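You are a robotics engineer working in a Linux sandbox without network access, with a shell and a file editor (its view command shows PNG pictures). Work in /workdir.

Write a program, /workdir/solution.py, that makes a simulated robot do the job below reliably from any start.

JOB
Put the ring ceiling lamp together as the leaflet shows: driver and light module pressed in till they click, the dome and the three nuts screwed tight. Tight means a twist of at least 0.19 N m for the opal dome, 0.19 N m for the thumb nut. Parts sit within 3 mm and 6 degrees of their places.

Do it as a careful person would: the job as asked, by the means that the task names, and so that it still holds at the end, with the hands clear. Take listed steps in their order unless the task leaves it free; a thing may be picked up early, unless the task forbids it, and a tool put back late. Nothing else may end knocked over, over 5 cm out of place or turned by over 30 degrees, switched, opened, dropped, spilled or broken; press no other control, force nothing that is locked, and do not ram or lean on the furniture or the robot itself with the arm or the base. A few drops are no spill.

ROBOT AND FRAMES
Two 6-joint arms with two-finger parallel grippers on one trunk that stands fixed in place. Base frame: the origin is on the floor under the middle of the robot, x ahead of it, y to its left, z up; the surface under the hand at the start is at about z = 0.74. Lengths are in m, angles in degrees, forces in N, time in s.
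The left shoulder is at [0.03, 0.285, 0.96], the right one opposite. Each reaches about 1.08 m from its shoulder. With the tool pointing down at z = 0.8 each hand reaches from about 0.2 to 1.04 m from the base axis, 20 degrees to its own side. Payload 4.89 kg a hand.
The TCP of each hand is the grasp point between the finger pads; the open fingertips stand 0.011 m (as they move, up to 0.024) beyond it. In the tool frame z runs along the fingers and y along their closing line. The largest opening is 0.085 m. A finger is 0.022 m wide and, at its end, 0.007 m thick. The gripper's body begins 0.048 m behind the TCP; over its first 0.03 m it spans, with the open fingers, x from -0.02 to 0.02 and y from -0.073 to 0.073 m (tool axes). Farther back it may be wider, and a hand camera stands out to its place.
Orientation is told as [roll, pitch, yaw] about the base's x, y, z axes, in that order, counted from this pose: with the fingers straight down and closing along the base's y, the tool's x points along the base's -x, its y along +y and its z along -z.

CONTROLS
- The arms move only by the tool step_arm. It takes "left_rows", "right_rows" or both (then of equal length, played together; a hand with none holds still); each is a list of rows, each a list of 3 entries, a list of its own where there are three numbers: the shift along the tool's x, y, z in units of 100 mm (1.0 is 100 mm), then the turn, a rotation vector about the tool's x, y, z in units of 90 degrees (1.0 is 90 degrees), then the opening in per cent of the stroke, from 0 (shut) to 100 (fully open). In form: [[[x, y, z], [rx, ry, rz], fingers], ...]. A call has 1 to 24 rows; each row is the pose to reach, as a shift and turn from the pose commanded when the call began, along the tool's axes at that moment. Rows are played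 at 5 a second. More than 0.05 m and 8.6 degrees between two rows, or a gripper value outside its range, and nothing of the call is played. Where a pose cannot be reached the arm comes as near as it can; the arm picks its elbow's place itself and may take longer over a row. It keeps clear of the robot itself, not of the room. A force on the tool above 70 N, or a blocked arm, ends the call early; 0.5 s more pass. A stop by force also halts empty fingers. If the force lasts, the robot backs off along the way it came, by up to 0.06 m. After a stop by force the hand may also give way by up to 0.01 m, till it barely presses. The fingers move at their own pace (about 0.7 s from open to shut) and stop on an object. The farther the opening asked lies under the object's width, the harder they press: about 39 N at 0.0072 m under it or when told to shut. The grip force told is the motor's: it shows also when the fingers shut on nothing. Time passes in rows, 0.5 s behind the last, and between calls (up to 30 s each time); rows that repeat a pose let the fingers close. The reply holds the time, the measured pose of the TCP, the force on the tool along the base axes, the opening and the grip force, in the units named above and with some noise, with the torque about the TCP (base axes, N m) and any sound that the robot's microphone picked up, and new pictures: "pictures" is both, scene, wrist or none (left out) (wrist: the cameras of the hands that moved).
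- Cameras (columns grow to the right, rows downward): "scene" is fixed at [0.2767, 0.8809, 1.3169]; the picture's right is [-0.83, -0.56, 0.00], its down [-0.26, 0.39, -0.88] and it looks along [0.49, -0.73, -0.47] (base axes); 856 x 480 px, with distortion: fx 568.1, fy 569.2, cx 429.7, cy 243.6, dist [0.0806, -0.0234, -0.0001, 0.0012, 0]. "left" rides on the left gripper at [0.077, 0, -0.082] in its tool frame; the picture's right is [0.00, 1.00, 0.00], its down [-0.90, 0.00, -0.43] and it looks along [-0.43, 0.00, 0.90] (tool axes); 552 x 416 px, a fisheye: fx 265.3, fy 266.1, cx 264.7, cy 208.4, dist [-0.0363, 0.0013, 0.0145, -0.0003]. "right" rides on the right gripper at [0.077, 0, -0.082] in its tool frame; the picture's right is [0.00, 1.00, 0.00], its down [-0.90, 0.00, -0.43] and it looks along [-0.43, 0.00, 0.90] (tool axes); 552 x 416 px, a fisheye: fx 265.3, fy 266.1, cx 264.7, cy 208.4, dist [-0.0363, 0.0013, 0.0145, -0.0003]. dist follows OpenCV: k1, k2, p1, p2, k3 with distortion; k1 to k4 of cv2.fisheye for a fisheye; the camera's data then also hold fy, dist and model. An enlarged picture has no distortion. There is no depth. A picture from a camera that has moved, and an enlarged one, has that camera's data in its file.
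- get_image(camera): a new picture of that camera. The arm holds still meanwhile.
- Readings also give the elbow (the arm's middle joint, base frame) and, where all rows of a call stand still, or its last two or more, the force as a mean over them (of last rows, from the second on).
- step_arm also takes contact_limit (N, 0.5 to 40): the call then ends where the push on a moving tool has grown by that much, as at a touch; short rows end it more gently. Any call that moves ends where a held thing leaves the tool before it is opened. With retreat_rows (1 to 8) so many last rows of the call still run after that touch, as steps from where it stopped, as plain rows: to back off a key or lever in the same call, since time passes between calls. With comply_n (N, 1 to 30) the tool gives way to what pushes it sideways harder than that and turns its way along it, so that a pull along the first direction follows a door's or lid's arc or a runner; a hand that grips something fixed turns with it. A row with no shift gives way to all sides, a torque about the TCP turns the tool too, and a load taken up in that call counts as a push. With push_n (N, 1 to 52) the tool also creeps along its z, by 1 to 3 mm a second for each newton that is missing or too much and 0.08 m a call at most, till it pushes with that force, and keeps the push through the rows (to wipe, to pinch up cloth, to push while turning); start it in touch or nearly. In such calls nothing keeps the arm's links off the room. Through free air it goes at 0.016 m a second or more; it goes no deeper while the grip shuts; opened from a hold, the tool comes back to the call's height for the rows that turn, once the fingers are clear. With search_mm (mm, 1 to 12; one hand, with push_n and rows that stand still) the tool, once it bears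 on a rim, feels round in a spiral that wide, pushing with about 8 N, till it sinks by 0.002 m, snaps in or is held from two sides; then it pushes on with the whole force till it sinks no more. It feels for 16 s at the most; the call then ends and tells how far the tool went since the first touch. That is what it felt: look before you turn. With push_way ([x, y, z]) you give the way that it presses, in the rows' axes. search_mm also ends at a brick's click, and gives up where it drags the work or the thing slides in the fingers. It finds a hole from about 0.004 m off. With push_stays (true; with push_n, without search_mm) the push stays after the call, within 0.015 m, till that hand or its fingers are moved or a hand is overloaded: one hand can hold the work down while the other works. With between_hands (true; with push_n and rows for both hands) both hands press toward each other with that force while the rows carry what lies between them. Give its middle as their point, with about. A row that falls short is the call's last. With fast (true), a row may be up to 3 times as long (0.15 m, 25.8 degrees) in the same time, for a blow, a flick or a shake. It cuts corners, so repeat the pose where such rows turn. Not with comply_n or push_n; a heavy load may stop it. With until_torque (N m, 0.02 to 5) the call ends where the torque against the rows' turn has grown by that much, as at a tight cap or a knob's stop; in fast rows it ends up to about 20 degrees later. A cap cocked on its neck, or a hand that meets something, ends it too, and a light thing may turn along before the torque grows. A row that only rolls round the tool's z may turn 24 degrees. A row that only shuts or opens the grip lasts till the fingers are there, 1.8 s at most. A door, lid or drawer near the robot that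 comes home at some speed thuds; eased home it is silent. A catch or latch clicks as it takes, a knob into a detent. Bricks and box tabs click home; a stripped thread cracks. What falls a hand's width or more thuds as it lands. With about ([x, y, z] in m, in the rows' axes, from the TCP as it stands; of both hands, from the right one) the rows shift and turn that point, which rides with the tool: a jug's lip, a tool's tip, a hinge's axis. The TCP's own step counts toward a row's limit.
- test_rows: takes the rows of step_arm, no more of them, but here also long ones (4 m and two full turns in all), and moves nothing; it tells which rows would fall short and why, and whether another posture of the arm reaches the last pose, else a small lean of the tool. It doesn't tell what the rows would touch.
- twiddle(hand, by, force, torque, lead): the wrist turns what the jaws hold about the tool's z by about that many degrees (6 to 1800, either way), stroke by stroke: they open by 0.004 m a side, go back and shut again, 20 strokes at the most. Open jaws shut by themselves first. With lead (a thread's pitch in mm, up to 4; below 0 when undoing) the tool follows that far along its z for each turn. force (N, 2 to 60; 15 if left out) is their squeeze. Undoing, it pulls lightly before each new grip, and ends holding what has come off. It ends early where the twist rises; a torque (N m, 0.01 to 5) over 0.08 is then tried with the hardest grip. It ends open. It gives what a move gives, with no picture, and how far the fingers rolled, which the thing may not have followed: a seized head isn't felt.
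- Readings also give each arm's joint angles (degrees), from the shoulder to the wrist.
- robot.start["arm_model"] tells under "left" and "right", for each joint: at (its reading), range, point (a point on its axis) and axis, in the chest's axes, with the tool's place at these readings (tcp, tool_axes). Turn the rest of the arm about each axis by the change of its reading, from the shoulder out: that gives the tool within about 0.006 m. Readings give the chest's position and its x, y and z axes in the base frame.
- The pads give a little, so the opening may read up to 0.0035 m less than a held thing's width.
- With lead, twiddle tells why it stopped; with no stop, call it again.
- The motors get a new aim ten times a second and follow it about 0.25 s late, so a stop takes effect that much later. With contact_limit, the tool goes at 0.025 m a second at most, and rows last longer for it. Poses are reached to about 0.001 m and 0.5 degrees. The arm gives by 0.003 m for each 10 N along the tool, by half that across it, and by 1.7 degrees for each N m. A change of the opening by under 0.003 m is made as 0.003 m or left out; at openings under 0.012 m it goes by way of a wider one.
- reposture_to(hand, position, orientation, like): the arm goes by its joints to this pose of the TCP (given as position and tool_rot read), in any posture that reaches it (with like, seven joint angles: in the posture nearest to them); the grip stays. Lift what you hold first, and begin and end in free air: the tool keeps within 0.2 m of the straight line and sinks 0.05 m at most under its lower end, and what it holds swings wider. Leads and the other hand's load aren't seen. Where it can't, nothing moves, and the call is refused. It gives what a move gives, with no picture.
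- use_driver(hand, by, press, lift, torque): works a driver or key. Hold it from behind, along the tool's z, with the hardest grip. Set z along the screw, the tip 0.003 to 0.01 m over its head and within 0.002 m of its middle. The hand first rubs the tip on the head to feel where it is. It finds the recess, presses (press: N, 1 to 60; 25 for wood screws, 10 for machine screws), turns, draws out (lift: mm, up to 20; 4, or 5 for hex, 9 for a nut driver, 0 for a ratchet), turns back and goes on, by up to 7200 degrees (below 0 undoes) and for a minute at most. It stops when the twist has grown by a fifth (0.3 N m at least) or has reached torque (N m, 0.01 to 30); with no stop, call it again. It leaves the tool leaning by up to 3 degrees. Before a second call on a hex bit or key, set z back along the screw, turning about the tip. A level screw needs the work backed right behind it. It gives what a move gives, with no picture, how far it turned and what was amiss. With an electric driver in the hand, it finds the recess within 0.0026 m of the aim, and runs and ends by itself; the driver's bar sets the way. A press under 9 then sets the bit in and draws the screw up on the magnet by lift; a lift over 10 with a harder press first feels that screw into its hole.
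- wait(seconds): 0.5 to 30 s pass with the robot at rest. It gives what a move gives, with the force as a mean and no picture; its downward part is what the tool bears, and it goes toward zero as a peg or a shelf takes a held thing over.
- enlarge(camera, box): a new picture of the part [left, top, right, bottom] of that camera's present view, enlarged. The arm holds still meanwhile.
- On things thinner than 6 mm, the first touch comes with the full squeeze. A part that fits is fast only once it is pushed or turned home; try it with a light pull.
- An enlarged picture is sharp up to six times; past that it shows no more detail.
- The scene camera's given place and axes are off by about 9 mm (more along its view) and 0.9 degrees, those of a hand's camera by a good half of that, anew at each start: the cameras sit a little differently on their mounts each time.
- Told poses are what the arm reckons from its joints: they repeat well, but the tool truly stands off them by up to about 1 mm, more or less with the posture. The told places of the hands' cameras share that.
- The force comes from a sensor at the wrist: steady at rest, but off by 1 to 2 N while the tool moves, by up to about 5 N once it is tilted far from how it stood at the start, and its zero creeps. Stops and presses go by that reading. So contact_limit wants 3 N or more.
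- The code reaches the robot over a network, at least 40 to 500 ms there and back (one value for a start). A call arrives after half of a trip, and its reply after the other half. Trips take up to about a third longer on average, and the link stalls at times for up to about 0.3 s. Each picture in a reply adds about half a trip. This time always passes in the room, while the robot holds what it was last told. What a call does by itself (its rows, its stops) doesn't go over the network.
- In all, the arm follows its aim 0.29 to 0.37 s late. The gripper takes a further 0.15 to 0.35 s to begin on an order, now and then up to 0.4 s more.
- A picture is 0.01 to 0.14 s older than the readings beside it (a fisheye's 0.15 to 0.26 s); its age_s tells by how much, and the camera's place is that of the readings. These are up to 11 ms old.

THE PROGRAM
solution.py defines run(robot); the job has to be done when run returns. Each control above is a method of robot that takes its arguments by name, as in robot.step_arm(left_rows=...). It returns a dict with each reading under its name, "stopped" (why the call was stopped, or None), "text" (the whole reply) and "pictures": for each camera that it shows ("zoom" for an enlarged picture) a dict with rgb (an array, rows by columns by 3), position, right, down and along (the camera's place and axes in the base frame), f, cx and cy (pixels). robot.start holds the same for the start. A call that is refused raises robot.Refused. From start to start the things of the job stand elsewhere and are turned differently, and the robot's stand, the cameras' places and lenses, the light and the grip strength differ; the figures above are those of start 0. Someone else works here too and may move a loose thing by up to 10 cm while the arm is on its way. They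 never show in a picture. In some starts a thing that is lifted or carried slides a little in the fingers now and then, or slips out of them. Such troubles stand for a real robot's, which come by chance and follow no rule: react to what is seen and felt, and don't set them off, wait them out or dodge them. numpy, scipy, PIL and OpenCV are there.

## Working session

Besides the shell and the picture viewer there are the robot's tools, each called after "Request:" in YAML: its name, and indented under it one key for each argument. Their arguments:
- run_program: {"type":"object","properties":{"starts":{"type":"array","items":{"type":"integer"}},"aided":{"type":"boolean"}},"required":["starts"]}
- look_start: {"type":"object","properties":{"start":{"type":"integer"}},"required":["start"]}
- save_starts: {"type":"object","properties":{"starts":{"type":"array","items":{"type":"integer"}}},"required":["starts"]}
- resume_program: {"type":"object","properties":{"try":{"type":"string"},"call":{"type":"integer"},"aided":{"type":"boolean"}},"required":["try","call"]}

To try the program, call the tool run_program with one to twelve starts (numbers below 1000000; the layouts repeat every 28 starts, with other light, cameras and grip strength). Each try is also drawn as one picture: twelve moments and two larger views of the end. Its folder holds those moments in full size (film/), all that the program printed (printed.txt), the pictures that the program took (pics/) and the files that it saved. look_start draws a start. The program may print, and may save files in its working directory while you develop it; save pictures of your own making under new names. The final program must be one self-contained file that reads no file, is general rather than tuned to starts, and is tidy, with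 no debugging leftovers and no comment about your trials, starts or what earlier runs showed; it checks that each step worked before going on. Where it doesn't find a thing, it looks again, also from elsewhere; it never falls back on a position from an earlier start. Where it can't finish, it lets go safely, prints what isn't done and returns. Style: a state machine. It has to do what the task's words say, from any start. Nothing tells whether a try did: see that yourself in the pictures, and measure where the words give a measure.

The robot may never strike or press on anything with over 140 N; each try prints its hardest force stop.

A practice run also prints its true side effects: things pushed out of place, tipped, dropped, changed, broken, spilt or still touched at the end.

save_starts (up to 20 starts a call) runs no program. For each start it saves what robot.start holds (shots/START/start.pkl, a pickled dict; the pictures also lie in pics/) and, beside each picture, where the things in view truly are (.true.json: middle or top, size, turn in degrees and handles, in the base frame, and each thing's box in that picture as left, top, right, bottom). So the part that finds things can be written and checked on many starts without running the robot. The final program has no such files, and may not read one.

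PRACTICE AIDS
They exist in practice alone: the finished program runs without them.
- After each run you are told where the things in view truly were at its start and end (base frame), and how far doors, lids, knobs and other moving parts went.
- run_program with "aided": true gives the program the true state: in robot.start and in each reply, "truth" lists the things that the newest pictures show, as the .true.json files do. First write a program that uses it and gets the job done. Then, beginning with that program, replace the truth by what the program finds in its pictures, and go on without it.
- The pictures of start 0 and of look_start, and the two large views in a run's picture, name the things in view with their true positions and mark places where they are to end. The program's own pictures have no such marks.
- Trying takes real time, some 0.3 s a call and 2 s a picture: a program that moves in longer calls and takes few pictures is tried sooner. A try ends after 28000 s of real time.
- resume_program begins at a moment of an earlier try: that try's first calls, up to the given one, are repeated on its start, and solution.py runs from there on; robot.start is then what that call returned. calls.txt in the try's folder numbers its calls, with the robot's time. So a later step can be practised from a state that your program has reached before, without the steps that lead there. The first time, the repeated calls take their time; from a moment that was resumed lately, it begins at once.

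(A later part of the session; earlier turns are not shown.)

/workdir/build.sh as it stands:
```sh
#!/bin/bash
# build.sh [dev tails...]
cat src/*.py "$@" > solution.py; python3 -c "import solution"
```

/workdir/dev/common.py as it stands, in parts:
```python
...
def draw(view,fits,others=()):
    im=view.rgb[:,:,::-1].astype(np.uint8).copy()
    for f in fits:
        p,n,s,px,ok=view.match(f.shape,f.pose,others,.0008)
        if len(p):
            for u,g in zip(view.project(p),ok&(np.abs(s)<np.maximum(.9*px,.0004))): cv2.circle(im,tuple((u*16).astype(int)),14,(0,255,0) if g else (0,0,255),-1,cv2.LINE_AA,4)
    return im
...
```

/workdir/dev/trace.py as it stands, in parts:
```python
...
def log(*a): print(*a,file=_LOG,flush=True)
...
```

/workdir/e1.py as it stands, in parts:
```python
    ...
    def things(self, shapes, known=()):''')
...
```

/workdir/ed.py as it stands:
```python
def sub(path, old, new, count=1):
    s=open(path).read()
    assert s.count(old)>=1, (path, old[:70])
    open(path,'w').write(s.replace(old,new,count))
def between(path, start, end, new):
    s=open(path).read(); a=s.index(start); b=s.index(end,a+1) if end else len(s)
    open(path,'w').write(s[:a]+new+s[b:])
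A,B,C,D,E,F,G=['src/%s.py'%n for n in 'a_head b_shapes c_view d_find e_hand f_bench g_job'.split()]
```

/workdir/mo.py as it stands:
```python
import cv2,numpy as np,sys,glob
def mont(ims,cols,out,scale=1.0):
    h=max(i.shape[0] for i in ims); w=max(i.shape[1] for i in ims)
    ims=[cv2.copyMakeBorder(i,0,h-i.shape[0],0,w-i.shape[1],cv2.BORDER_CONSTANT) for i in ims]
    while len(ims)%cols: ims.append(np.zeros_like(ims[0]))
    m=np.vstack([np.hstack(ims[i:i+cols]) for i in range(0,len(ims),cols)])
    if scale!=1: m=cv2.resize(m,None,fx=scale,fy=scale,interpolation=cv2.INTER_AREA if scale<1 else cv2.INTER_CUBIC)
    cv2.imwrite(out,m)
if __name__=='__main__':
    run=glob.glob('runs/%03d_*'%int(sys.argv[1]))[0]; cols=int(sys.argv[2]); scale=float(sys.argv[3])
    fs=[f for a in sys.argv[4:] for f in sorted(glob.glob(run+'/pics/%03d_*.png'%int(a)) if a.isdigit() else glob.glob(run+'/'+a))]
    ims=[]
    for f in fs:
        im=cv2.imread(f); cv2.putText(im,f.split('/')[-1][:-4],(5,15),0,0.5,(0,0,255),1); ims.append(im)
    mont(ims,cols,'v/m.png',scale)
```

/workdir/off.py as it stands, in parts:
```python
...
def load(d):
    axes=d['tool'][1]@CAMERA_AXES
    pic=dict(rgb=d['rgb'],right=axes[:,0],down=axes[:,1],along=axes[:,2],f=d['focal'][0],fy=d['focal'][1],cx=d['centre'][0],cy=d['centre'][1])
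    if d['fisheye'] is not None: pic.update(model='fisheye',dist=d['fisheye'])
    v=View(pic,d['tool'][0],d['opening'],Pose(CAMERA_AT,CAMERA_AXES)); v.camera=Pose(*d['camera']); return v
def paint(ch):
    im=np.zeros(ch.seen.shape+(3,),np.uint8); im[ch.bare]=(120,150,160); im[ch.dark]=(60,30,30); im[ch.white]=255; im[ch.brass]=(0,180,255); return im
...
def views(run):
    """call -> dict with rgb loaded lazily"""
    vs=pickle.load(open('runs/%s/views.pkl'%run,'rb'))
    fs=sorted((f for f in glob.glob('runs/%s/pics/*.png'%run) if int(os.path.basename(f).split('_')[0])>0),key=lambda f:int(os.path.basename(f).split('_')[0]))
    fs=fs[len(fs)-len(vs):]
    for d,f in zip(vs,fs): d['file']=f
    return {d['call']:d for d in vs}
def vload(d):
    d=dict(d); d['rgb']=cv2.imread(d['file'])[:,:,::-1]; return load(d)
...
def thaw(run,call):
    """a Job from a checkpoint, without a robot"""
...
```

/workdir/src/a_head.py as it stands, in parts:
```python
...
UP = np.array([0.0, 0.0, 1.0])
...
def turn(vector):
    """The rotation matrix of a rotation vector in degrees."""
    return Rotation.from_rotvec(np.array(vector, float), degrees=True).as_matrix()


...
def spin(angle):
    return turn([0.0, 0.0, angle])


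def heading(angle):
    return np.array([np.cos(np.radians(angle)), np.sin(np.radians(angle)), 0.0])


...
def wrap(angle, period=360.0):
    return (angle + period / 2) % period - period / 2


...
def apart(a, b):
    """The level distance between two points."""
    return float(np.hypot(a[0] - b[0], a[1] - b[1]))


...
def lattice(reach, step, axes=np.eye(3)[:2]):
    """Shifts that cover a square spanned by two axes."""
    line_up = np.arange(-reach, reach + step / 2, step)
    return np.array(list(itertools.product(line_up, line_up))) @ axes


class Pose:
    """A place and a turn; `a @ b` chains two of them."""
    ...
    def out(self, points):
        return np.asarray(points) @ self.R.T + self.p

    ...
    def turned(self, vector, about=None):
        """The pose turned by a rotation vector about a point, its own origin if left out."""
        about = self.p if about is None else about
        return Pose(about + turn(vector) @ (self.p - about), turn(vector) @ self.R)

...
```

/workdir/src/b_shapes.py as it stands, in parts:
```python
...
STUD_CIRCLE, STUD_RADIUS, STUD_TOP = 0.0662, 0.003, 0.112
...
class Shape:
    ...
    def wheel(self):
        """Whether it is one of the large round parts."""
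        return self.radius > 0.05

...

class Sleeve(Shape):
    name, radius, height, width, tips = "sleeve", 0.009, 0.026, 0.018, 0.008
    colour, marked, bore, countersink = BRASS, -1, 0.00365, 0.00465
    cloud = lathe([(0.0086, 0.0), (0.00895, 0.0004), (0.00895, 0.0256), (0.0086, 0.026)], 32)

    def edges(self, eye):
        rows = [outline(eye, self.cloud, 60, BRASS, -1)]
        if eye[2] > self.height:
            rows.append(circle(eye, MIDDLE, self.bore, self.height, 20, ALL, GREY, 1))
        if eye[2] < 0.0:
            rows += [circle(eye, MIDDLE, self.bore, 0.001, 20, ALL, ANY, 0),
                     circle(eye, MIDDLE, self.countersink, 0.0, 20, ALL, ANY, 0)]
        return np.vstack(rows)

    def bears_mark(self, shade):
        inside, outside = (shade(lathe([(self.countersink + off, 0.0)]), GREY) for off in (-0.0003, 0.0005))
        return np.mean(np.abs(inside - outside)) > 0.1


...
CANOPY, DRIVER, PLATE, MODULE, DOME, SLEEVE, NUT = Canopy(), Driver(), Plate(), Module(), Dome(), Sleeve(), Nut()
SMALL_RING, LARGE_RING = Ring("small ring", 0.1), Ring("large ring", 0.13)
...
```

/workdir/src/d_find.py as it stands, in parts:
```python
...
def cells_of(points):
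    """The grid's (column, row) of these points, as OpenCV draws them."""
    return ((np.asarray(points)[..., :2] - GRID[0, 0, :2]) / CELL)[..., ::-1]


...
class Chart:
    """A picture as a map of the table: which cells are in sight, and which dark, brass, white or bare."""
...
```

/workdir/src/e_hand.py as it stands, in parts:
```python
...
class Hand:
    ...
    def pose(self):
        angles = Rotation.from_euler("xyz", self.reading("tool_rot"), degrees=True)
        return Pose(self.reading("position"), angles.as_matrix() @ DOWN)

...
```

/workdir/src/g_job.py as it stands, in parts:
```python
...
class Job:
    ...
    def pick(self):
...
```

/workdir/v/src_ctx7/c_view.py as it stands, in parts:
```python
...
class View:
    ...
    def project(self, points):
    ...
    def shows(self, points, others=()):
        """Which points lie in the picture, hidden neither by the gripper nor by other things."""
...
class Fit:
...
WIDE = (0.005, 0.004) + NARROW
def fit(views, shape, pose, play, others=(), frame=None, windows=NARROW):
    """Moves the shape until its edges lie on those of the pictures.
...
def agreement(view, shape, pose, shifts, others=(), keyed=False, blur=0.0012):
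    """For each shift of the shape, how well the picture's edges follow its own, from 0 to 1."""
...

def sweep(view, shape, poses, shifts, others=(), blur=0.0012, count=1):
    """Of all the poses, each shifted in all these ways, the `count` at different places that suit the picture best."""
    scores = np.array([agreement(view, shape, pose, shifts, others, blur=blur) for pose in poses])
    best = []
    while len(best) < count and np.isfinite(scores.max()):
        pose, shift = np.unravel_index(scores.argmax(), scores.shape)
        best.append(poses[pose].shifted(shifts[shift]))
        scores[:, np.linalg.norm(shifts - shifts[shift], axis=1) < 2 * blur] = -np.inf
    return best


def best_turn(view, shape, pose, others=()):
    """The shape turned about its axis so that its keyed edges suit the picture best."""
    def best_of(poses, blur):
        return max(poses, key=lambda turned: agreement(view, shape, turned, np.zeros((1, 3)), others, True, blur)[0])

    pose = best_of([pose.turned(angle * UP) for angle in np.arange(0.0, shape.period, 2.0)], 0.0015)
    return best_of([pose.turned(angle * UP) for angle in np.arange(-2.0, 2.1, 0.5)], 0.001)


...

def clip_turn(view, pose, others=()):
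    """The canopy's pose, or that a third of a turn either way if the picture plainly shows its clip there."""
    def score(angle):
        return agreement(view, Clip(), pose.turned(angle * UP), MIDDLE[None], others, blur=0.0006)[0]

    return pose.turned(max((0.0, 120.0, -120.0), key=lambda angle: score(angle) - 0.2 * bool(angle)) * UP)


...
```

Request:
run_program:
  starts: [112,113,114,115,116,117,118,119,120,121]
  aided: true

```text
start 112: the program ran to its end; ended at 695 s after 306 calls; force stops 0; side effects: none; picture: runs/033_start112/film.png
truly, at the start (base frame, m): lamp canopy middle [0.858, 0.103, 0.796], turned -90.0 degrees; cover plate middle [1.029, 0.33, 0.748], turned -92.0 degrees; small light ring middle [0.761, 0.463, 0.754], turned -18.0 degrees; large light ring middle [0.888, -0.315, 0.754], turned -59.0 degrees; spacer sleeve middle [0.875, 0.309, 0.753], turned -87.0 degrees; spacer sleeve middle [0.702, 0.079, 0.753], turned 159.0 degrees; spacer sleeve middle [0.628, 0.109, 0.753], turned -168.0 degrees; lamp driver middle [0.625, 0.191, 0.75], turned -15.0 degrees; light module middle [0.826, -0.041, 0.752], turned 120.0 degrees; opal dome middle [1.035, -0.047, 0.76], turned -82.0 degrees; thumb nut middle [0.626, -0.026, 0.749], turned -127.0 degrees; thumb nut middle [0.816, -0.105, 0.749], turned 85.0 degrees; thumb nut middle [0.67, 0.035, 0.749], turned 85.0 degrees
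truly, at the end (base frame, m): lamp canopy middle [0.836, 0.126, 0.796], turned -71.0 degrees; cover plate middle [0.836, 0.125, 0.776], turned -71.0 degrees; small light ring middle [0.761, 0.463, 0.754], turned -18.0 degrees; large light ring middle [0.888, -0.315, 0.754], turned -59.0 degrees; spacer sleeve middle [0.875, 0.309, 0.753], turned -87.0 degrees; spacer sleeve middle [0.702, 0.079, 0.753], turned 159.0 degrees; spacer sleeve middle [0.628, 0.109, 0.753], turned -168.0 degrees; light module middle [0.836, 0.126, 0.783], turned 110.0 degrees; opal dome middle [1.035, -0.047, 0.76], turned -82.0 degrees; thumb nut middle [0.626, -0.026, 0.749], turned -127.0 degrees; thumb nut middle [0.816, -0.105, 0.749], turned 85.0 degrees; thumb nut middle [0.67, 0.035, 0.749], turned 85.0 degrees; leaflet middle [1.194, -0.015, 0.873], turned -92.0 degrees
.py", line 736, in agreement
    grey, brass, hue = (np.sum(cv2.remap(gradient, pixels, None, cv2.INTER_LINEAR) * unit(across), -1)
    ^^^^^^^^^^^^^^^^
  File "solution.py", line 736, in <genexpr>
    grey, brass, hue = (np.sum(cv2.remap(gradient, pixels, None, cv2.INTER_LINEAR) * unit(across), -1)
                               ~~~~~~~~~^^^^^^^^^^^^^^^^^^^^^^^^^^^^^^^^^^^^^^^^^^
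cv2.error: OpenCV(4.12.0) /io/opencv/modules/imgproc/src/imgwarp.cpp:1713: error: (-215:Assertion failed) dst.cols < SHRT_MAX && dst.rows < SHRT_MAX && src.cols < SHRT_MAX && src.rows < SHRT_MAX in function 'remap'

start 113: the program ran to its end; ended at 1017 s after 557 calls; force stops 0; side effects: none; picture: runs/033_start113/film.png
truly, at the start (base frame, m): lamp canopy middle [0.693, 0.139, 0.796], turned -91.0 degrees; cover plate middle [0.843, 0.368, 0.748], turned -88.0 degrees; small light ring middle [0.703, 0.579, 0.754], turned 90.0 degrees; large light ring middle [0.695, -0.274, 0.754], turned -158.0 degrees; spacer sleeve middle [0.906, 0.244, 0.753], turned 91.0 degrees; spacer sleeve middle [0.657, 0.292, 0.753], turned -136.0 degrees; spacer sleeve middle [0.604, 0.278, 0.753], turned 23.0 degrees; lamp driver middle [0.547, 0.068, 0.75], turned 69.0 degrees; light module middle [0.729, 0.006, 0.752], turned 86.0 degrees; opal dome middle [0.875, 0.068, 0.76], turned -80.0 degrees; thumb nut middle [0.598, -0.004, 0.749], turned -26.0 degrees; thumb nut middle [0.854, 0.138, 0.749], turned 100.0 degrees; thumb nut middle [0.764, -0.067, 0.749], turned 158.0 degrees
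truly, at the end (base frame, m): lamp canopy middle [0.694, 0.139, 0.796], turned -91.0 degrees; cover plate middle [0.694, 0.138, 0.776], turned -92.0 degrees; small light ring middle [0.694, 0.14, 0.786], turned 28.0 degrees; large light ring middle [0.7, -0.059, 0.778], turned -123.0 degrees; spacer sleeve middle [0.663, 0.197, 0.807], turned 28.0 degrees; spacer sleeve middle [0.76, 0.138, 0.807], turned -92.0 degrees; spacer sleeve middle [0.659, 0.084, 0.807], turned -9.0 degrees; opal dome middle [0.694, 0.139, 0.793], turned -112.0 degrees; thumb nut middle [0.581, -0.039, 0.749], turned -26.0 degrees; thumb nut middle [0.882, 0.242, 0.749], turned 99.0 degrees; thumb nut middle [0.764, -0.067, 0.749], turned 158.0 degrees
Not done: large ring, nut, nut, nut
done 8 t1017 cpu101 survey5 look22 pick13 lower8 press2 recove2 set_do3

start 114: the program ran to its end; ended at 1053 s after 626 calls; force stops 0; side effects: none; picture: runs/033_start114/film.png
truly, at the start (base frame, m): lamp canopy middle [0.87, 0.104, 0.796], turned -89.0 degrees; cover plate middle [0.878, 0.306, 0.748], turned -94.0 degrees; small light ring middle [0.738, 0.551, 0.754], turned -17.0 degrees; large light ring middle [0.911, -0.251, 0.754], turned -94.0 degrees; spacer sleeve middle [0.751, 0.194, 0.753], turned 173.0 degrees; spacer sleeve middle [0.706, 0.312, 0.753], turned 22.0 degrees; spacer sleeve middle [0.645, 0.099, 0.753], turned 19.0 degrees; lamp driver middle [0.726, -0.071, 0.75], turned -172.0 degrees; light module middle [0.716, 0.032, 0.752], turned -158.0 degrees; opal dome middle [0.997, -0.038, 0.76], turned -156.0 degrees; thumb nut middle [0.826, -0.019, 0.749], turned -113.0 degrees; thumb nut middle [0.652, -0.121, 0.749], turned 24.0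 degrees; thumb nut middle [0.743, 0.108, 0.749], turned 138.0 degrees
truly, at the end (base frame, m): lamp canopy middle [0.842, 0.136, 0.796], turned -68.0 degrees; cover plate middle [0.842, 0.134, 0.776], turned -68.0 degrees; small light ring middle [0.841, 0.136, 0.786], turned -68.0 degrees; large light ring middle [0.778, 0.258, 0.782], turned -157.0 degrees; spacer sleeve middle [0.902, 0.16, 0.807], turned -165.0 degrees; spacer sleeve middle [0.832, 0.07, 0.807], turned -76.0 degrees; spacer sleeve middle [0.79, 0.176, 0.807], turned -11.0 degrees; opal dome middle [0.841, 0.135, 0.793], turned -164.0 degrees; thumb nut middle [0.76, -0.06, 0.749], turned -113.0 degrees; thumb nut middle [0.652, -0.121, 0.749], turned 24.0 degrees; thumb nut middle [0.62, 0.021, 0.749], turned 139.0 degrees
Not done: large ring, nut, nut, nut
done 8 t1053 cpu90 survey5 look20 pick14 set_do5 draw_l1 lower8 press2 recove1

start 115: the program ran to its end; ended at 893 s after 470 calls; force stops 0; side effects: none; picture: runs/033_start115/film.png
truly, at the start (base frame, m): lamp canopy middle [0.677, 0.142, 0.796], turned -86.0 degrees; cover plate middle [0.847, 0.341, 0.748], turned -93.0 degrees; small light ring middle [0.595, 0.546, 0.754], turned -67.0 degrees; large light ring middle [0.717, -0.311, 0.754], turned 168.0 degrees; spacer sleeve middle [0.509, 0.385, 0.753], turned 99.0 degrees; spacer sleeve middle [0.622, -0.05, 0.753], turned -118.0 degrees; spacer sleeve middle [0.667, 0.281, 0.753], turned 61.0 degrees; lamp driver middle [0.498, 0.289, 0.75], turned 139.0 degrees; light module middle [0.843, 0.183, 0.752], turned -4.0 degrees; opal dome middle [0.833, -0.022, 0.76], turned -125.0 degrees; thumb nut middle [0.606, 0.341, 0.749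], turned 164.0 degrees; thumb nut middle [0.899, 0.167, 0.749], turned -149.0 degrees; thumb nut middle [0.908, -0.033, 0.749], turned 117.0 degrees
truly, at the end (base frame, m): lamp canopy middle [0.677, 0.142, 0.796], turned -86.0 degrees; cover plate middle [0.677, 0.141, 0.776], turned -87.0 degrees; small light ring middle [0.676, 0.143, 0.786], turned -86.0 degrees; large light ring middle [0.704, -0.171, 0.758], turned 163.0 degrees; spacer sleeve middle [0.743, 0.147, 0.807], turned 88.0 degrees; spacer sleeve middle [0.648, 0.083, 0.807], turned -24.0 degrees; spacer sleeve middle [0.639, 0.197, 0.807], turned 102.0 degrees; opal dome middle [0.677, 0.142, 0.793], turned -148.0 degrees; thumb nut middle [0.606, 0.341, 0.749], turned 164.0 degrees; thumb nut middle [0.899, 0.167, 0.749], turned -149.0 degrees; thumb nut middle [0.761, -0.059, 0.749], turned 117.0 degrees
Not done: large ring, nut, nut, nut
done 8 t893 cpu79 survey5 look16 pick10 lower8 press2 set_do1 recove1

start 116: the program ran to its end; ended at 1001 s after 622 calls; force stops 0; side effects: none; picture: runs/033_start116/film.png
truly, at the start (base frame, m): lamp canopy middle [0.804, 0.052, 0.796], turned -96.0 degrees; cover plate middle [0.95, 0.253, 0.748], turned -86.0 degrees; small light ring middle [0.671, 0.432, 0.754], turned -64.0 degrees; large light ring middle [0.707, -0.365, 0.754], turned -53.0 degrees; spacer sleeve middle [0.673, 0.142, 0.753], turned 113.0 degrees; spacer sleeve middle [0.833, 0.29, 0.753], turned 76.0 degrees; spacer sleeve middle [0.881, 0.451, 0.753], turned 20.0 degrees; lamp driver middle [0.788, 0.231, 0.75], turned 30.0 degrees; light module middle [0.612, -0.021, 0.752], turned 164.0 degrees; opal dome middle [0.857, -0.109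, 0.76], turned 7.0 degrees; thumb nut middle [0.588, 0.043, 0.749], turned -56.0 degrees; thumb nut middle [0.683, -0.086, 0.749], turned 94.0 degrees; thumb nut middle [0.977, 0.093, 0.749], turned -19.0 degrees
truly, at the end (base frame, m): lamp canopy middle [0.799, 0.063, 0.796], turned -92.0 degrees; cover plate middle [0.799, 0.062, 0.776], turned -93.0 degrees; small light ring middle [0.799, 0.063, 0.786], turned -93.0 degrees; large light ring middle [0.764, 0.026, 0.787], turned 16.0 degrees; spacer sleeve middle [0.769, 0.121, 0.807], turned 61.0 degrees; spacer sleeve middle [0.864, 0.06, 0.807], turned 71.0 degrees; spacer sleeve middle [0.764, 0.007, 0.807], turned 63.0 degrees; opal dome middle [0.799, 0.063, 0.793], turned -23.0 degrees; thumb nut middle [0.588, 0.043, 0.749], turned -56.0 degrees; thumb nut middle [0.661, -0.101, 0.749], turned 94.0 degrees; thumb nut middle [0.901, 0.32, 0.749], turned -19.0 degrees
Not done: large ring, nut, nut, nut
done 8 t1001 cpu92 survey5 draw_l1 look21 pick15 lower8 press2 set_do5 recove2

start 117: the program ran to its end; ended at 1418 s after 773 calls; force stops 0; side effects: none; picture: runs/033_start117/film.png
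truly, at the start (base frame, m): lamp canopy middle [0.784, 0.029, 0.796], turned -93.0 degrees; cover plate middle [0.934, 0.255, 0.748], turned -97.0 degrees; small light ring middle [0.843, 0.395, 0.754], turned -103.0 degrees; large light ring middle [0.832, -0.356, 0.754], turned 35.0 degrees; spacer sleeve middle [0.643, -0.085, 0.753], turned 85.0 degrees; spacer sleeve middle [0.584, -0.021, 0.753], turned 116.0 degrees; spacer sleeve middle [0.835, -0.089, 0.753], turned -65.0 degrees; lamp driver middle [0.737, 0.159, 0.75], turned -5.0 degrees; light module middle [0.577, -0.079, 0.752], turned -25.0 degrees; opal dome middle [0.951, 0.057, 0.76], turned 43.0 degrees; thumb nut middle [0.799, -0.135, 0.749], turned 77.0 degrees; thumb nut middle [0.954, -0.136, 0.749], turned 23.0 degrees; thumb nut middle [0.904, -0.082, 0.749], turned 165.0 degrees
truly, at the end (base frame, m): lamp canopy middle [0.784, 0.029, 0.796], turned -93.0 degrees; cover plate middle [0.784, 0.028, 0.776], turned -94.0 degrees; small light ring middle [0.784, 0.028, 0.786], turned -93.0 degrees; large light ring middle [0.705, 0.181, 0.781], turned 98.0 degrees; spacer sleeve middle [0.748, -0.027, 0.807], turned 80.0 degrees; spacer sleeve middle [0.753, 0.088, 0.807], turned 99.0 degrees; spacer sleeve middle [0.85, 0.025, 0.807], turned -56.0 degrees; opal dome middle [0.784, 0.029, 0.793], turned -19.0 degrees; thumb nut middle [0.681, -0.16, 0.749], turned 77.0 degrees; thumb nut middle [0.581, -0.24, 0.749], turned 23.0 degrees; thumb nut middle [0.601, -0.16, 0.749], turned 167.0 degrees
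Not done: large ring, nut, nut, nut
done 8 t1418 cpu125 survey5 look28 pick22 lower8 press2 set_do11 recove2

start 118: the program ran to its end; ended at 515 s after 302 calls; force stops 0; side effects: none; picture: runs/033_start118/film.png
truly, at the start (base frame, m): lamp canopy middle [0.747, 0.167, 0.796], turned 3.0 degrees; cover plate middle [0.847, 0.373, 0.748], turned -90.0 degrees; small light ring middle [0.715, 0.621, 0.754], turned -1.0 degrees; large light ring middle [0.683, -0.194, 0.754], turned 174.0 degrees; spacer sleeve middle [0.574, 0.345, 0.753], turned -125.0 degrees; spacer sleeve middle [0.615, 0.405, 0.753], turned 23.0 degrees; spacer sleeve middle [0.874, 0.228, 0.753], turned 89.0 degrees; lamp driver middle [0.594, 0.104, 0.75], turned -159.0 degrees; light module middle [0.616, 0.184, 0.752], turned -77.0 degrees; opal dome middle [0.893, 0.119, 0.76], turned -28.0 degrees; thumb nut middle [0.531, 0.283, 0.749], turned -78.0 degrees; thumb nut middle [0.701, -0.011, 0.749], turned -95.0 degrees; thumb nut middle [0.654, 0.013, 0.749], turned -58.0 degrees
truly, at the end (base frame, m): lamp canopy middle [0.747, 0.167, 0.796], turned 3.0 degrees; cover plate middle [0.747, 0.166, 0.776], turned -118.0 degrees; small light ring middle [0.745, 0.195, 0.781], turned 1.0 degrees; large light ring middle [0.683, -0.194, 0.754], turned 174.0 degrees; spacer sleeve middle [0.574, 0.345, 0.753], turned -125.0 degrees; spacer sleeve middle [0.615, 0.405, 0.753], turned 23.0 degrees; spacer sleeve middle [0.874, 0.228, 0.753], turned 89.0 degrees; opal dome middle [0.747, 0.167, 0.793], turned -127.0 degrees; thumb nut middle [0.531, 0.283, 0.749], turned -78.0 degrees; thumb nut middle [0.701, -0.011, 0.749], turned -95.0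 degrees; thumb nut middle [0.654, 0.013, 0.749], turned -58.0 degrees
Not done: small ring, sleeve, sleeve, sleeve, large ring, nut, nut, nut
done 4 t515 cpu54 survey5 look9 pick5 lower4 press2 recove1

start 119: the program ran to its end; ended at 915 s after 427 calls; force stops 0; side effects: none; picture: runs/033_start119/film.png
truly, at the start (base frame, m): lamp canopy middle [0.766, 0.113, 0.796], turned -87.0 degrees; cover plate middle [0.892, 0.475, 0.748], turned 23.0 degrees; small light ring middle [0.656, 0.388, 0.754], turned -95.0 degrees; large light ring middle [0.734, -0.302, 0.754], turned 98.0 degrees; spacer sleeve middle [0.581, 0.209, 0.753], turned 44.0 degrees; spacer sleeve middle [0.573, 0.16, 0.753], turned 17.0 degrees; spacer sleeve middle [0.825, -0.014, 0.753], turned -69.0 degrees; lamp driver middle [0.657, -0.068, 0.75], turned 82.0 degrees; light module middle [0.896, -0.047, 0.752], turned -88.0 degrees; opal dome middle [0.941, 0.031, 0.76], turned -114.0 degrees; thumb nut middle [0.952, -0.049, 0.749], turned 139.0 degrees; thumb nut middle [0.931, -0.153, 0.749], turned 93.0 degrees; thumb nut middle [0.536, 0.064, 0.749], turned 167.0 degrees
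truly, at the end (base frame, m): lamp canopy middle [0.766, 0.113, 0.796], turned -88.0 degrees; cover plate middle [0.768, 0.114, 0.776], turned 32.0 degrees; small light ring middle [0.763, 0.155, 0.777], turned -96.0 degrees; large light ring middle [0.734, -0.302, 0.754], turned 98.0 degrees; spacer sleeve middle [0.581, 0.209, 0.753], turned 44.0 degrees; spacer sleeve middle [0.573, 0.16, 0.753], turned 17.0 degrees; spacer sleeve middle [0.825, -0.014, 0.753], turned -69.0 degrees; opal dome middle [0.767, 0.113, 0.793], turned -170.0 degrees; thumb nut middle [0.722, -0.1, 0.749], turned 140.0 degrees; thumb nut middle [0.64, -0.12, 0.749], turned 93.0 degrees; thumb nut middle [0.536, 0.064, 0.749], turned 167.0 degrees
Not done: small ring, sleeve, sleeve, sleeve, large ring, nut, nut, nut
done 4 t915 cpu70 survey5 look12 pick10 lower4 press2 set_do4 recove1

start 120: the program ran to its end; ended at 1416 s after 699 calls; force stops 0; side effects: none; picture: runs/033_start120/film.png
truly, at the start (base frame, m): lamp canopy middle [0.749, 0.16, 0.796], turned -89.0 degrees; cover plate middle [0.879, 0.36, 0.748], turned -80.0 degrees; small light ring middle [0.593, 0.538, 0.754], turned -102.0 degrees; large light ring middle [0.744, -0.227, 0.754], turned 93.0 degrees; spacer sleeve middle [0.555, 0.248, 0.753], turned -49.0 degrees; spacer sleeve middle [0.657, 0.368, 0.753], turned -43.0 degrees; spacer sleeve middle [0.722, 0.364, 0.753], turned -106.0 degrees; lamp driver middle [0.526, 0.11, 0.75], turned 35.0 degrees; light module middle [0.65, -0.041, 0.752], turned -89.0 degrees; opal dome middle [0.92, 0.18, 0.76], turned 178.0 degrees; thumb nut middle [0.938, 0.022, 0.749], turned -98.0 degrees; thumb nut middle [0.592, 0.203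, 0.749], turned -4.0 degrees; thumb nut middle [0.608, 0.067, 0.749], turned -20.0 degrees
truly, at the end (base frame, m): lamp canopy middle [0.75, 0.16, 0.796], turned -89.0 degrees; cover plate middle [0.75, 0.159, 0.776], turned -90.0 degrees; small light ring middle [0.749, 0.16, 0.786], turned 151.0 degrees; large light ring middle [0.747, -0.142, 0.757], turned 106.0 degrees; spacer sleeve middle [0.816, 0.16, 0.807], turned -33.0 degrees; spacer sleeve middle [0.718, 0.102, 0.807], turned 19.0 degrees; spacer sleeve middle [0.716, 0.217, 0.807], turned -174.0 degrees; opal dome middle [0.75, 0.16, 0.793], turned 120.0 degrees; thumb nut middle [0.68, -0.04, 0.749], turned -98.0 degrees; thumb nut middle [0.54, 0.2, 0.749], turned -4.0 degrees; thumb nut middle [0.561, 0.06, 0.749], turned -19.0 degrees
Not done: large ring, nut, nut, nut
done 8 t1416 cpu110 survey2 look50 pick49 lower8 press2 set_do4 recove1

start 121: the program ran to its end; ended at 964 s after 581 calls; force stops 0; side effects: none; picture: runs/033_start121/film.png
truly, at the start (base frame, m): lamp canopy middle [0.76, 0.041, 0.796], turned -87.0 degrees; cover plate middle [0.907, 0.29, 0.748], turned -77.0 degrees; small light ring middle [0.588, 0.41, 0.754], turned 149.0 degrees; large light ring middle [0.799, -0.336, 0.754], turned 9.0 degrees; spacer sleeve middle [0.637, 0.018, 0.753], turned -103.0 degrees; spacer sleeve middle [0.573, 0.012, 0.753], turned 12.0 degrees; spacer sleeve middle [0.733, -0.092, 0.753], turned -157.0 degrees; lamp driver middle [0.554, 0.173, 0.75], turned 150.0 degrees; light module middle [0.647, -0.096, 0.752], turned -162.0 degrees; opal dome middle [0.947, -0.105, 0.76], turned -32.0 degrees; thumb nut middle [0.884, -0.027,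 0.749], turned 146.0 degrees; thumb nut middle [0.578, -0.152, 0.749], turned 59.0 degrees; thumb nut middle [0.67, 0.173, 0.749], turned -134.0 degrees
truly, at the end (base frame, m): lamp canopy middle [0.761, 0.041, 0.796], turned -88.0 degrees; cover plate middle [0.762, 0.04, 0.776], turned -89.0 degrees; small light ring middle [0.761, 0.042, 0.786], turned 32.0 degrees; large light ring middle [0.686, -0.113, 0.783], turned 21.0 degrees; spacer sleeve middle [0.828, 0.044, 0.807], turned -113.0 degrees; spacer sleeve middle [0.726, 0.098, 0.807], turned -16.0 degrees; spacer sleeve middle [0.73, -0.017, 0.807], turned 37.0 degrees; opal dome middle [0.762, 0.041, 0.793], turned -59.0 degrees; thumb nut middle [0.681, -0.16, 0.749], turned 146.0 degrees; thumb nut middle [0.579, -0.15, 0.749], turned 59.0 degrees; thumb nut middle [0.64, 0.22, 0.749], turned -134.0 degrees
Not done: large ring, nut, nut, nut
done 8 t964 cpu88 survey5 look21 pick15 lower8 press2 set_do5 recove1
```

```bash
cd /workdir; grep -B14 Traceback runs/033_start112/log.txt | cut -c1-170; grep -A40 Traceback runs/033_start112/log.txt | grep "line" | cut -c1-100 | tr '\n' ';' ; grep -c . runs/033_start112/log.txt; grep "X dropped" runs/033_*/log.txt | cut -c10-; python3 - <<'E'
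from off import *
ims=[]
for r in (113,114,115,116,117,118,119,120,121):
    run='033_start%d'%r; V=views(run); L=open('runs/%s/log.txt'%run).read().split('X dropped')[-1]
    c0=int(L.split('\n')[1].split()[0][1:]); c=min(c for c in V if c>c0)
    ims.append(cv2.resize(cv2.imread(V[c]['file'])[:330],None,fx=.85,fy=.85))
mont(ims,3,'v/m.png')
E
```

```text
c286 t583 cpu119 CHOOSE dome w85.1
c286 t583 cpu119 LOOK dome w85.1 [light module (769.2 86.9 771.1 l0.0,0.0 y0.0) aside]
     f054 pic290 identify dome (800.6 84.0 771.1 l-0.0,0.0 y-0.0) sh 0.29 n 55 next 
c290 t599 cpu135 CHOOSE dome w85.1
c290 t599 cpu135 LOOK dome w85.1 [light module (769.2 86.9 771.1 l0.0,0.0 y0.0) aside]
     f055 pic294 identify dome (798.9 85.2 771.1 l-0.0,0.0 y-0.2) sh 0.28 n 58 next 
c294 t617 cpu154 CHOOSE dome w85.1
c294 t617 cpu154 LOOK dome w85.1 [light module (769.2 86.9 771.1 l0.0,0.0 y0.0) aside]
     f056 pic298 identify dome (791.0 91.0 771.1 l-0.0,0.0 y-0.3) sh 0.27 n 66 next 
c298 t640 cpu176 CHOOSE dome w85.1
c298 t640 cpu176 LOOK dome w85.1 [light module (769.2 86.9 771.1 l0.0,0.0 y0.0) aside]
     f057 pic302 identify dome (794.5 88.2 771.1 l0.0,0.0 y-0.5) sh 0.28 n 61 next 
c302 t664 cpu202 CHOOSE dome w85.1
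c302 t664 cpu202 LOOK dome w85.1 [light module (769.2 86.9 771.1 l0.0,0.0 y0.0) aside]
Traceback (most recent call last):
  File "solution.py", line 2157, in run;  File "solution.py", line 1519, in run;  File "solution.py", line 2114, in jenter;  File "solution.py", line 1525, in enter;  File "solution.py", line 1739, in look;  File "solution.py", line 2054, in g;  File "solution.py", line 798, in identify;  File "solution.py", line 2054, in g;  File "solution.py", line 768, in spot;  File "solution.py", line 743, in sweep;  File "solution.py", line 736, in agreement;  File "solution.py", line 736, in <genexpr>;188
start113/log.txt:X dropped large ring f 0.55 off 205
start114/log.txt:X dropped large ring f 0.61 off 140
start115/log.txt:X dropped large ring f 0.30 off 318
start116/log.txt:X dropped large ring f 0.46 off 229
start116/log.txt:X dropped large ring f 0.72 off 64
start117/log.txt:X dropped large ring f 0.42 off 166
start118/log.txt:X dropped small ring f 0.95 off 25
start119/log.txt:X dropped small ring f 0.91 off 29
start120/log.txt:X dropped large ring f 0.23 off 304
start121/log.txt:X dropped large ring f 0.60 off 175
```

View /workdir/v/m.png

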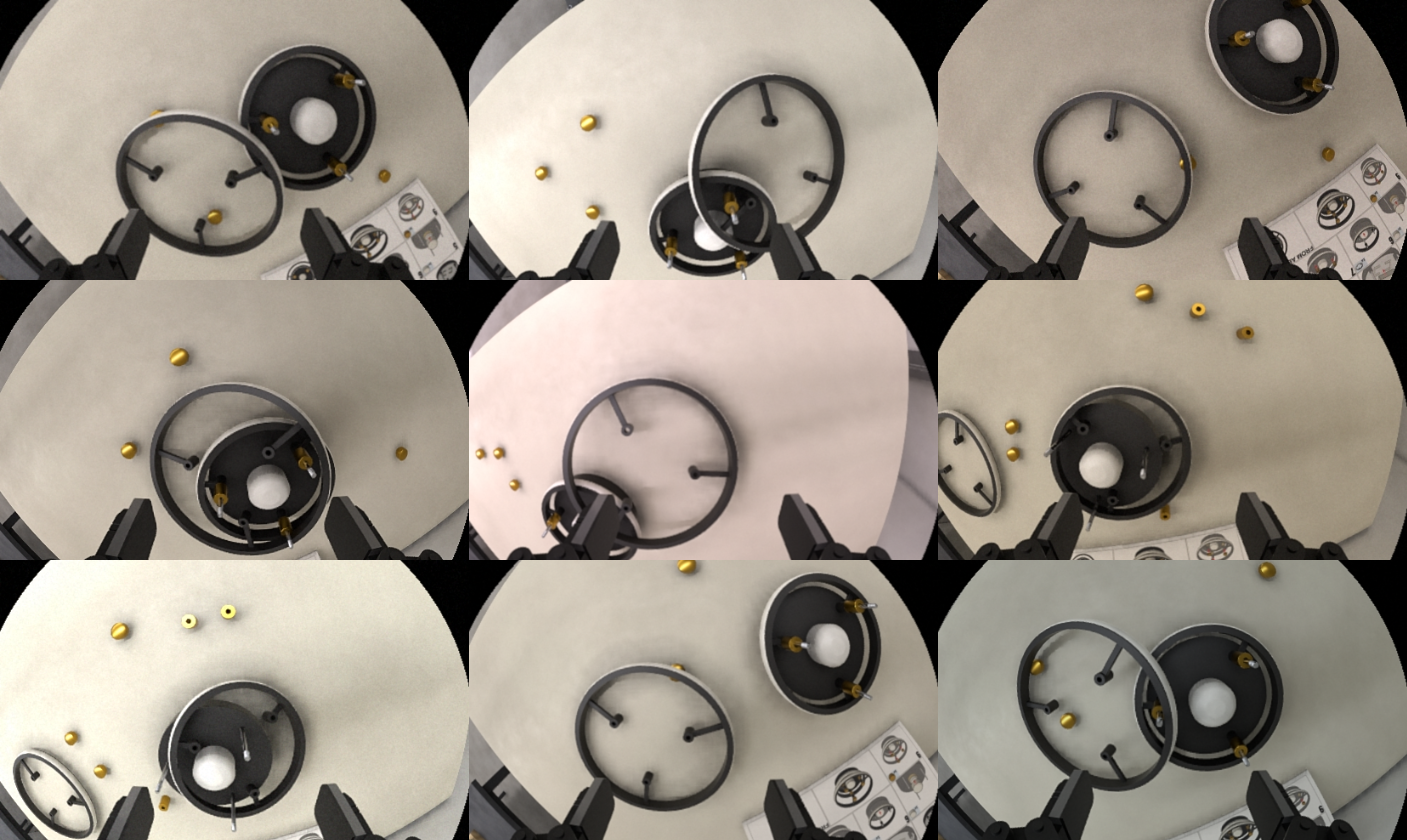

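```bash
cd /workdir; awk '/^c.* (ALIGN|PICK) light module/{p=1} p' runs/033_start112/log.txt | grep -v "lamp (\|grasp\|CHOOSE" | cut -c1-190 | sed -n 1,46p | grep -v "spot_held\|identify"; grep -h "ring" runs/033_start120/log.txt | tail -8 | cut -c1-170
```

```text
c158 t322 cpu39 PICK light module w85.1
     f031 pic164 spot light module (826.8 -39.6 740.3 l0.0,0.1 y0.4) sh 1.00 n 116
c173 t355 cpu40 SET_DOWN light module w39.6
     c179 r con4 p[721.2, -59.2, 770.9] F[0.2, -0.1, 0.2] T[0.02, 0.02, 0.0] w39.6 g30 row 6 (right hand): CONTACT 
c181 t370 cpu40 LOOK light module w56.3 [light module (720.0 -60.0 740.0 l0.0,0.0 y0.4)]
c188 t385 cpu43 PICK light module w85.1
     f035 pic191 spot light module (720.7 -59.2 740.1 l0.0,0.1 y0.2) sh 0.98 n 116
c200 t407 cpu43 ALIGN light module w39.2
c204 t412 cpu44 LOWER light module w39.2
     c212 l con6 p[835.9, 126.6, 814.4] F[-0.1, 0.5, 1.1] T[-0.05, 0.01, 0.02] w39.2 g30 row 8: CONTACT 
c212 t429 cpu44 PRESS light module w39.2
     c213 l pus20 p[836.0, 126.7, 808.9] F[-5.2, 2.2, 20.6] T[-0.04, 0.16, 0.01] w39.2 g30  ['heard: snap']
c213 t432 cpu44 RELEASE light module w39.2
c216 t438 cpu44 INSPECT light module w51.1
     f041 pic220 spot light module (835.8 127.1 772.4 l0.2,0.3 y-70.9) sh 0.97 n 93
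c220 t443 cpu44 SURVEY dome w85.1
     things driver(804,-249 q-0.7) small ring(762,468 q1.5) driver(1100,15 q-0.7) sleeve(702,80 q0.5) sleeve(876,310 q0.3) sleeve(627,109 q0.5) dome(1117,172 q-0.5) nut(815,-105 q0.5) nut(62
c232 t465 cpu46 SEARCH dome w85.1
c238 t477 cpu47 LOOK dome w85.1 [dome (769.2 86.9 771.1 l0.0,0.0 y0.0) aside]
c242 t483 cpu48 LOOK dome w85.1 [dome (769.2 86.9 771.1 l0.0,0.0 y0.0) aside]
c246 t489 cpu50 LOOK dome w85.1 [light module (769.2 86.9 771.1 l0.0,0.0 y0.0) aside]
c250 t496 cpu52 LOOK dome w85.1 [light module (769.2 86.9 771.1 l0.0,0.0 y0.0) aside]
c254 t502 cpu54 LOOK dome w85.1 [light module (769.2 86.9 771.1 l0.0,0.0 y0.0) aside]
c258 t508 cpu58 LOOK dome w85.1 [light module (769.2 86.9 771.1 l0.0,0.0 y0.0) aside]
c262 t515 cpu62 LOOK dome w85.1 [light module (769.2 86.9 771.1 l0.0,0.0 y0.0) aside]
c266 t523 cpu69 LOOK dome w85.1 [light module (769.2 86.9 771.1 l0.0,0.0 y0.0) aside]
c270 t532 cpu76 LOOK dome w85.1 [light module (769.2 86.9 771.1 l0.0,0.0 y0.0) aside]
c274 t542 cpu84 LOOK dome w85.1 [light module (769.2 86.9 771.1 l0.0,0.0 y0.0) aside]
c278 t555 cpu94 LOOK dome w85.1 [light module (769.2 86.9 771.1 l0.0,0.0 y0.0) aside]
     f162 pic690 spot large ring (748.0 -143.8 740.1 l0.0,0.0 y103.1) sh 0.47 n 226
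c690 t1393 cpu109 LOOK large ring w60.1 [large ring (746.8 -140.5 740.1 l0.0,-0.0 y103.3)]
     f163 pic693 identify large ring (746.8 -140.7 740.1 l0.0,-0.0 y103.3) sh 0.59 n 207 next 
c693 t1400 cpu109 PICK large ring w85.1
     f164 pic696 spot large ring (748.2 -143.9 740.1 l0.0,0.0 y103.0) sh 0.46 n 226
c696 t1408 cpu110 GIVE_UP large ring w60.1
c696 t1408 cpu110 PUT_DOWN large ring w60.1
c696 t1408 cpu110 FINISH large ring w60.1
```

```bash
cd /workdir; ./build.sh dev/common.py; grep "things" runs/033_start112/log.txt | cut -c1-420; cat > t.py <<'E'
from off import *
V=views('033_start112'); ims=[]; P0=np.array([1.035,-.047,.76])
for c,d in V.items():
    if d['state']=='SURVEY' and c>220:
        v=vload(d); u=v.project(P0[None])[0].astype(int)
        if v.shows(P0[None])[0]:
            ch=Chart(v,.74); k=cells_of(P0).astype(int); print(c,u,ch.top[k[1],k[0]],[(t.shape.name,(t.pose.p[:2]*1000).round(),round(t.quality,2)) for t in ch.things([DOME]) if apart(t.pose.p,P0)<.1])
            im=np.pad(v.rgb[:,:,::-1].astype(np.uint8),((70,70),(70,70),(0,0)))[u[1]:u[1]+140,u[0]:u[0]+140]
            ims+=[cv2.resize(im,(330,330),interpolation=cv2.INTER_CUBIC),cv2.resize(paint(ch)[k[1]-55:k[1]+55,k[0]-55:k[0]+55],(330,330),interpolation=0)]
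mont(ims,4,'v/m.png')
E
python3 t.py
```

```text
     things driver(624,186 q0.3) cover plate(1028,332 q1.4) small ring(759,468 q1.5) sleeve(873,310 q0.3) canopy(854,105 q1.5) large ring(889,-320 q1.3) light module(827,-42 q0.4) dome(1039,-51 q-0.4) driver(1101,16 q-0.7) driver(1124,172 q-0.6) sleeve(669,38 q0.4) sleeve(701,82 q0.4) nut(814,-103 q0.4) nut(626,-23 q0.4) sleeve(628,114 q0.3)
     things driver(624,185 q0.3) driver(804,-249 q-0.7) cover plate(1028,331 q1.4) small ring(762,468 q1.5) large ring(889,-323 q1.3) light module(827,-43 q0.4) dome(1040,-52 q-0.4) driver(1100,15 q-0.7) driver(1128,168 q-0.5) nut(625,-25 q0.4) nut(669,36 q0.4) sleeve(702,80 q0.5) nut(815,-104 q0.4) sleeve(876,310 q0.3) sleeve(628,111 q0.3)
     things driver(804,-249 q-0.7) small ring(762,468 q1.5) driver(1100,15 q-0.7) sleeve(702,80 q0.5) sleeve(876,310 q0.3) sleeve(627,109 q0.5) dome(1117,172 q-0.5) nut(815,-105 q0.5) nut(626,-25 q0.5) nut(670,36 q0.5) large ring(889,-323 q1.3) dome(1040,-52 q-0.3)
226 [ 84 245] True [('dome', array([1034.,  -61.]), np.float64(-0.65))]
229 [289 245] True [('dome', array([1040.,  -52.]), np.float64(-0.34))]
232 [430 249] True [('dome', array([1036.,  -49.]), np.float64(-0.7))]
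```

View /workdir/v/m.png

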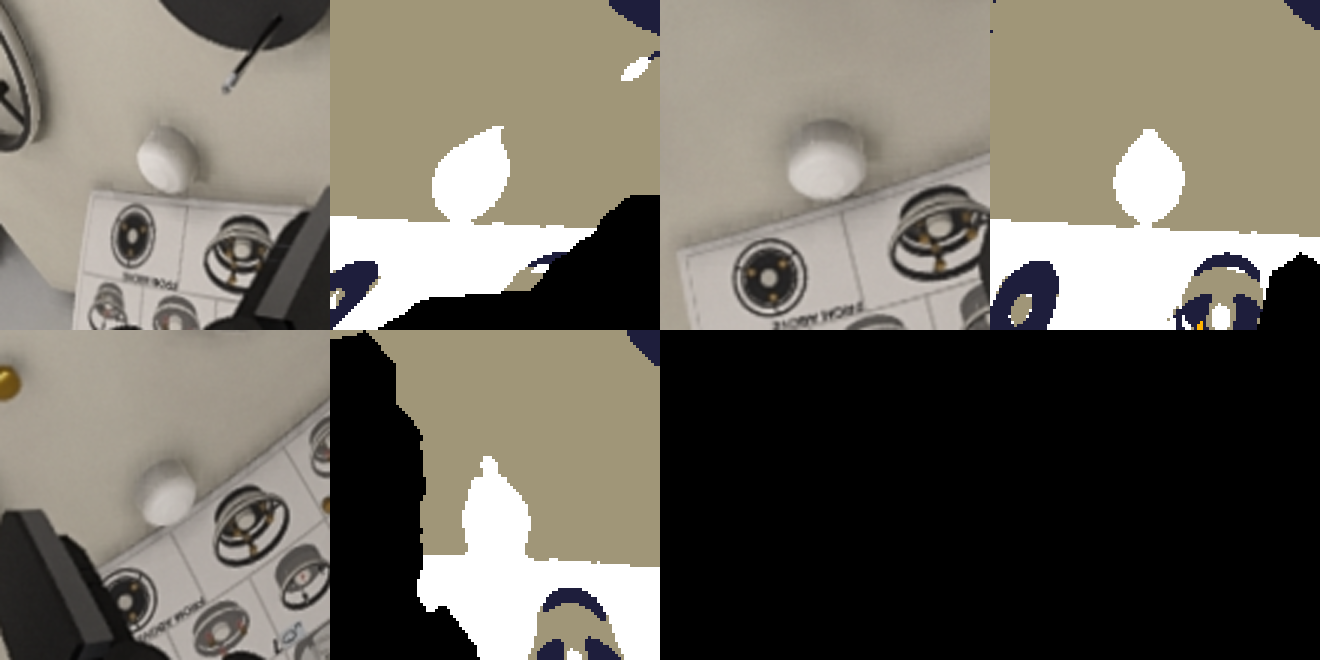

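```bash
cd /workdir; cat > e1.py <<'E'
from ed import *
sub(C,'''def sweep(view, shape, poses, shifts, others=(), blur=0.0012, count=1):
    """Of all the poses, each shifted in all these ways, the `count` at different places that suit the picture best."""
    scores = np.array([agreement(view, shape, pose, shifts, others, blur=blur) for pose in poses])
''','''def sweep(views, shape, poses, shifts, others=(), blur=0.0012, count=1):
    """Of all the poses, each shifted in all these ways, the `count` at different places that suit the pictures best."""
    scores = np.array([sum(agreement(view, shape, pose, shifts, others, blur=blur) for view in views) for pose in poses])
''')
s=open(C).read().replace('sweep(view, shape','sweep([view], shape'); open(C,'w').write(s)
sub(C,'''    pose = best_of([pose.turned(angle * UP) for angle in np.arange(0.0, shape.period, 2.0)], 0.0015)
    return best_of([pose.turned(angle * UP) for angle in np.arange(-2.0, 2.1, 0.5)], 0.001)
''','''    pose = best_of([pose @ Pose(R=spin(angle)) for angle in np.arange(0.0, shape.period, 2.0)], 0.0015)
    return best_of([pose @ Pose(R=spin(angle)) for angle in np.arange(-2.0, 2.1, 0.5)], 0.001)
''')
sub(C,'''def clip_turn(''','''def spot_askew(views, shape, place, reach, others):
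    """The fit of a wheel that has fallen near this place on the table, and may lean or lie on something."""
    poses = [Pose(place + rise * UP) for rise in (0.0, 0.015, 0.03, STUD_TOP)]
    poses += [Pose(place + shape.radius * np.sin(np.radians(tilt)) * UP, turn(tilt * heading(way)))
              for tilt in range(4, 25, 4) for way in range(0, 360, 20)]
    play, fits = [0.01] * 3 + [5.0] * 3, []
    for pose in sweep(views, Rim(shape), poses, lattice(reach, 0.006), blur=0.003, count=3):
        pose = fit(views, Rim(shape), pose, play, others, windows=(0.007, 0.005) + WIDE).pose
        fits += [fit(views, shape, best_turn(view, shape, pose, others), play, others) for view in views]
    return max(fits, key=lambda found: found.share)


def clip_turn(''')
sub(B,'''class Sleeve(Shape):''','''class Rim(Shape):
    """A wheel without the edges that tell how it is turned."""

    def __init__(self, wheel):
        self.whole, self.name = wheel, wheel.name

    def edges(self, eye):
        rows = self.whole.edges(eye)
        return rows[rows[:, -1] == 0]


class Sleeve(Shape):''')
E
python3 e1.py; ./build.sh dev/common.py; cat > t8.py <<'E'
from off import *
from multiprocessing import Pool
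TR={113:(.7,-.059,.778,-123),114:(.778,.258,.782,-157),115:(.704,-.171,.758,163),116:(.764,.026,.787,16),117:(.705,.181,.781,98),118:(.745,.195,.781,1),119:(.763,.155,.777,-96),120:(.747,-.142,.757,106),121:(.686,-.113,.783,21)}
def one(r):
    run='033_start%d'%r; V=views(run); L=open('runs/%s/log.txt'%run).read().split('X dropped')[-1]
    c0=int(L.split('\n')[1].split()[0][1:]); shape=SMALL_RING if r in(118,119) else LARGE_RING
    cs=[c for c in V if c>c0 and V[c]['state'] in('RECOVER','LOOK') and V[c]['fisheye'] is not None]; pick=[]
    for c in cs:
        if all(np.linalg.norm(V[c]['camera'][0]-V[k]['camera'][0])>.04 for k in pick) and apart(V[c]['tool'][0],TR[r])<.2: pick.append(c)
    vs=[vload(V[c]) for c in pick[:3]]; cp=pickle.load(open('runs/%s/cp.pkl'%run,'rb')); job=thaw(run,min(c for c in cp if c>c0+8))
    t0=time.time(); f=spot_askew(vs,shape,np.array([TR[r][0]+.03,TR[r][1]-.04,.74]),.09,[job.bench.lamp])
    mid=f.pose.out(.0137*UP)
    print(r,len(vs),'%.0fs'%(time.time()-t0),'share %.2f'%f.share,'tilt %.1f'%f.pose.tilt,((mid-TR[r][:3])*1000).round(1),round(wrap(f.pose.yaw-TR[r][3],120)),[(round(fit([v],shape,f.pose,[1e-5]*6,[job.bench.lamp],windows=(.001,)).share,2)) for v in vs],flush=True)
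    return cv2.resize(draw(vs[-1],[f],[job.bench.lamp])[:330],None,fx=.85,fy=.85)
mont(Pool(2).map(one,list(TR)),3,'v/m.png')
E
python3 t8.py
```

```text
113 3 12s share 0.80 tilt 14.4 [-0.4 -2.3 -1.7] 1 [np.float64(0.84), np.float64(0.78), np.float64(0.77)]
115 3 13s share 0.92 tilt 5.0 [-0.4 -0.2 -1.8] 1 [np.float64(0.93), np.float64(0.94), np.float64(0.9)]
116 3 12s share 0.83 tilt 18.5 [-0.2 -0.4 -1. ] 1 [np.float64(0.81), np.float64(0.84), np.float64(0.84)]
114 3 13s share 0.78 tilt 16.1 [ 0.1  0.  -1.6] -1 [np.float64(0.72), np.float64(0.82), np.float64(0.81)]
117 3 13s share 0.83 tilt 15.6 [-0.8 -0.7 -1.7] 1 [np.float64(0.72), np.float64(0.86), np.float64(0.91)]
119 3 13s share 0.69 tilt 17.8 [-0.3 -0.3 -1.8] 2 [np.float64(0.63), np.float64(0.78), np.float64(0.68)]
118 1 4s share 0.53 tilt 5.6 [  1.3  -1.1 -10.8] 0 [np.float64(0.53)]
120 3 14s share 0.88 tilt 4.9 [-0.3 -0.6 -1.3] 0 [np.float64(0.88), np.float64(0.9), np.float64(0.87)]
121 3 13s share 0.87 tilt 16.9 [-0.7  0.  -0.6] 2 [np.float64(0.83), np.float64(0.92), np.float64(0.86)]
```

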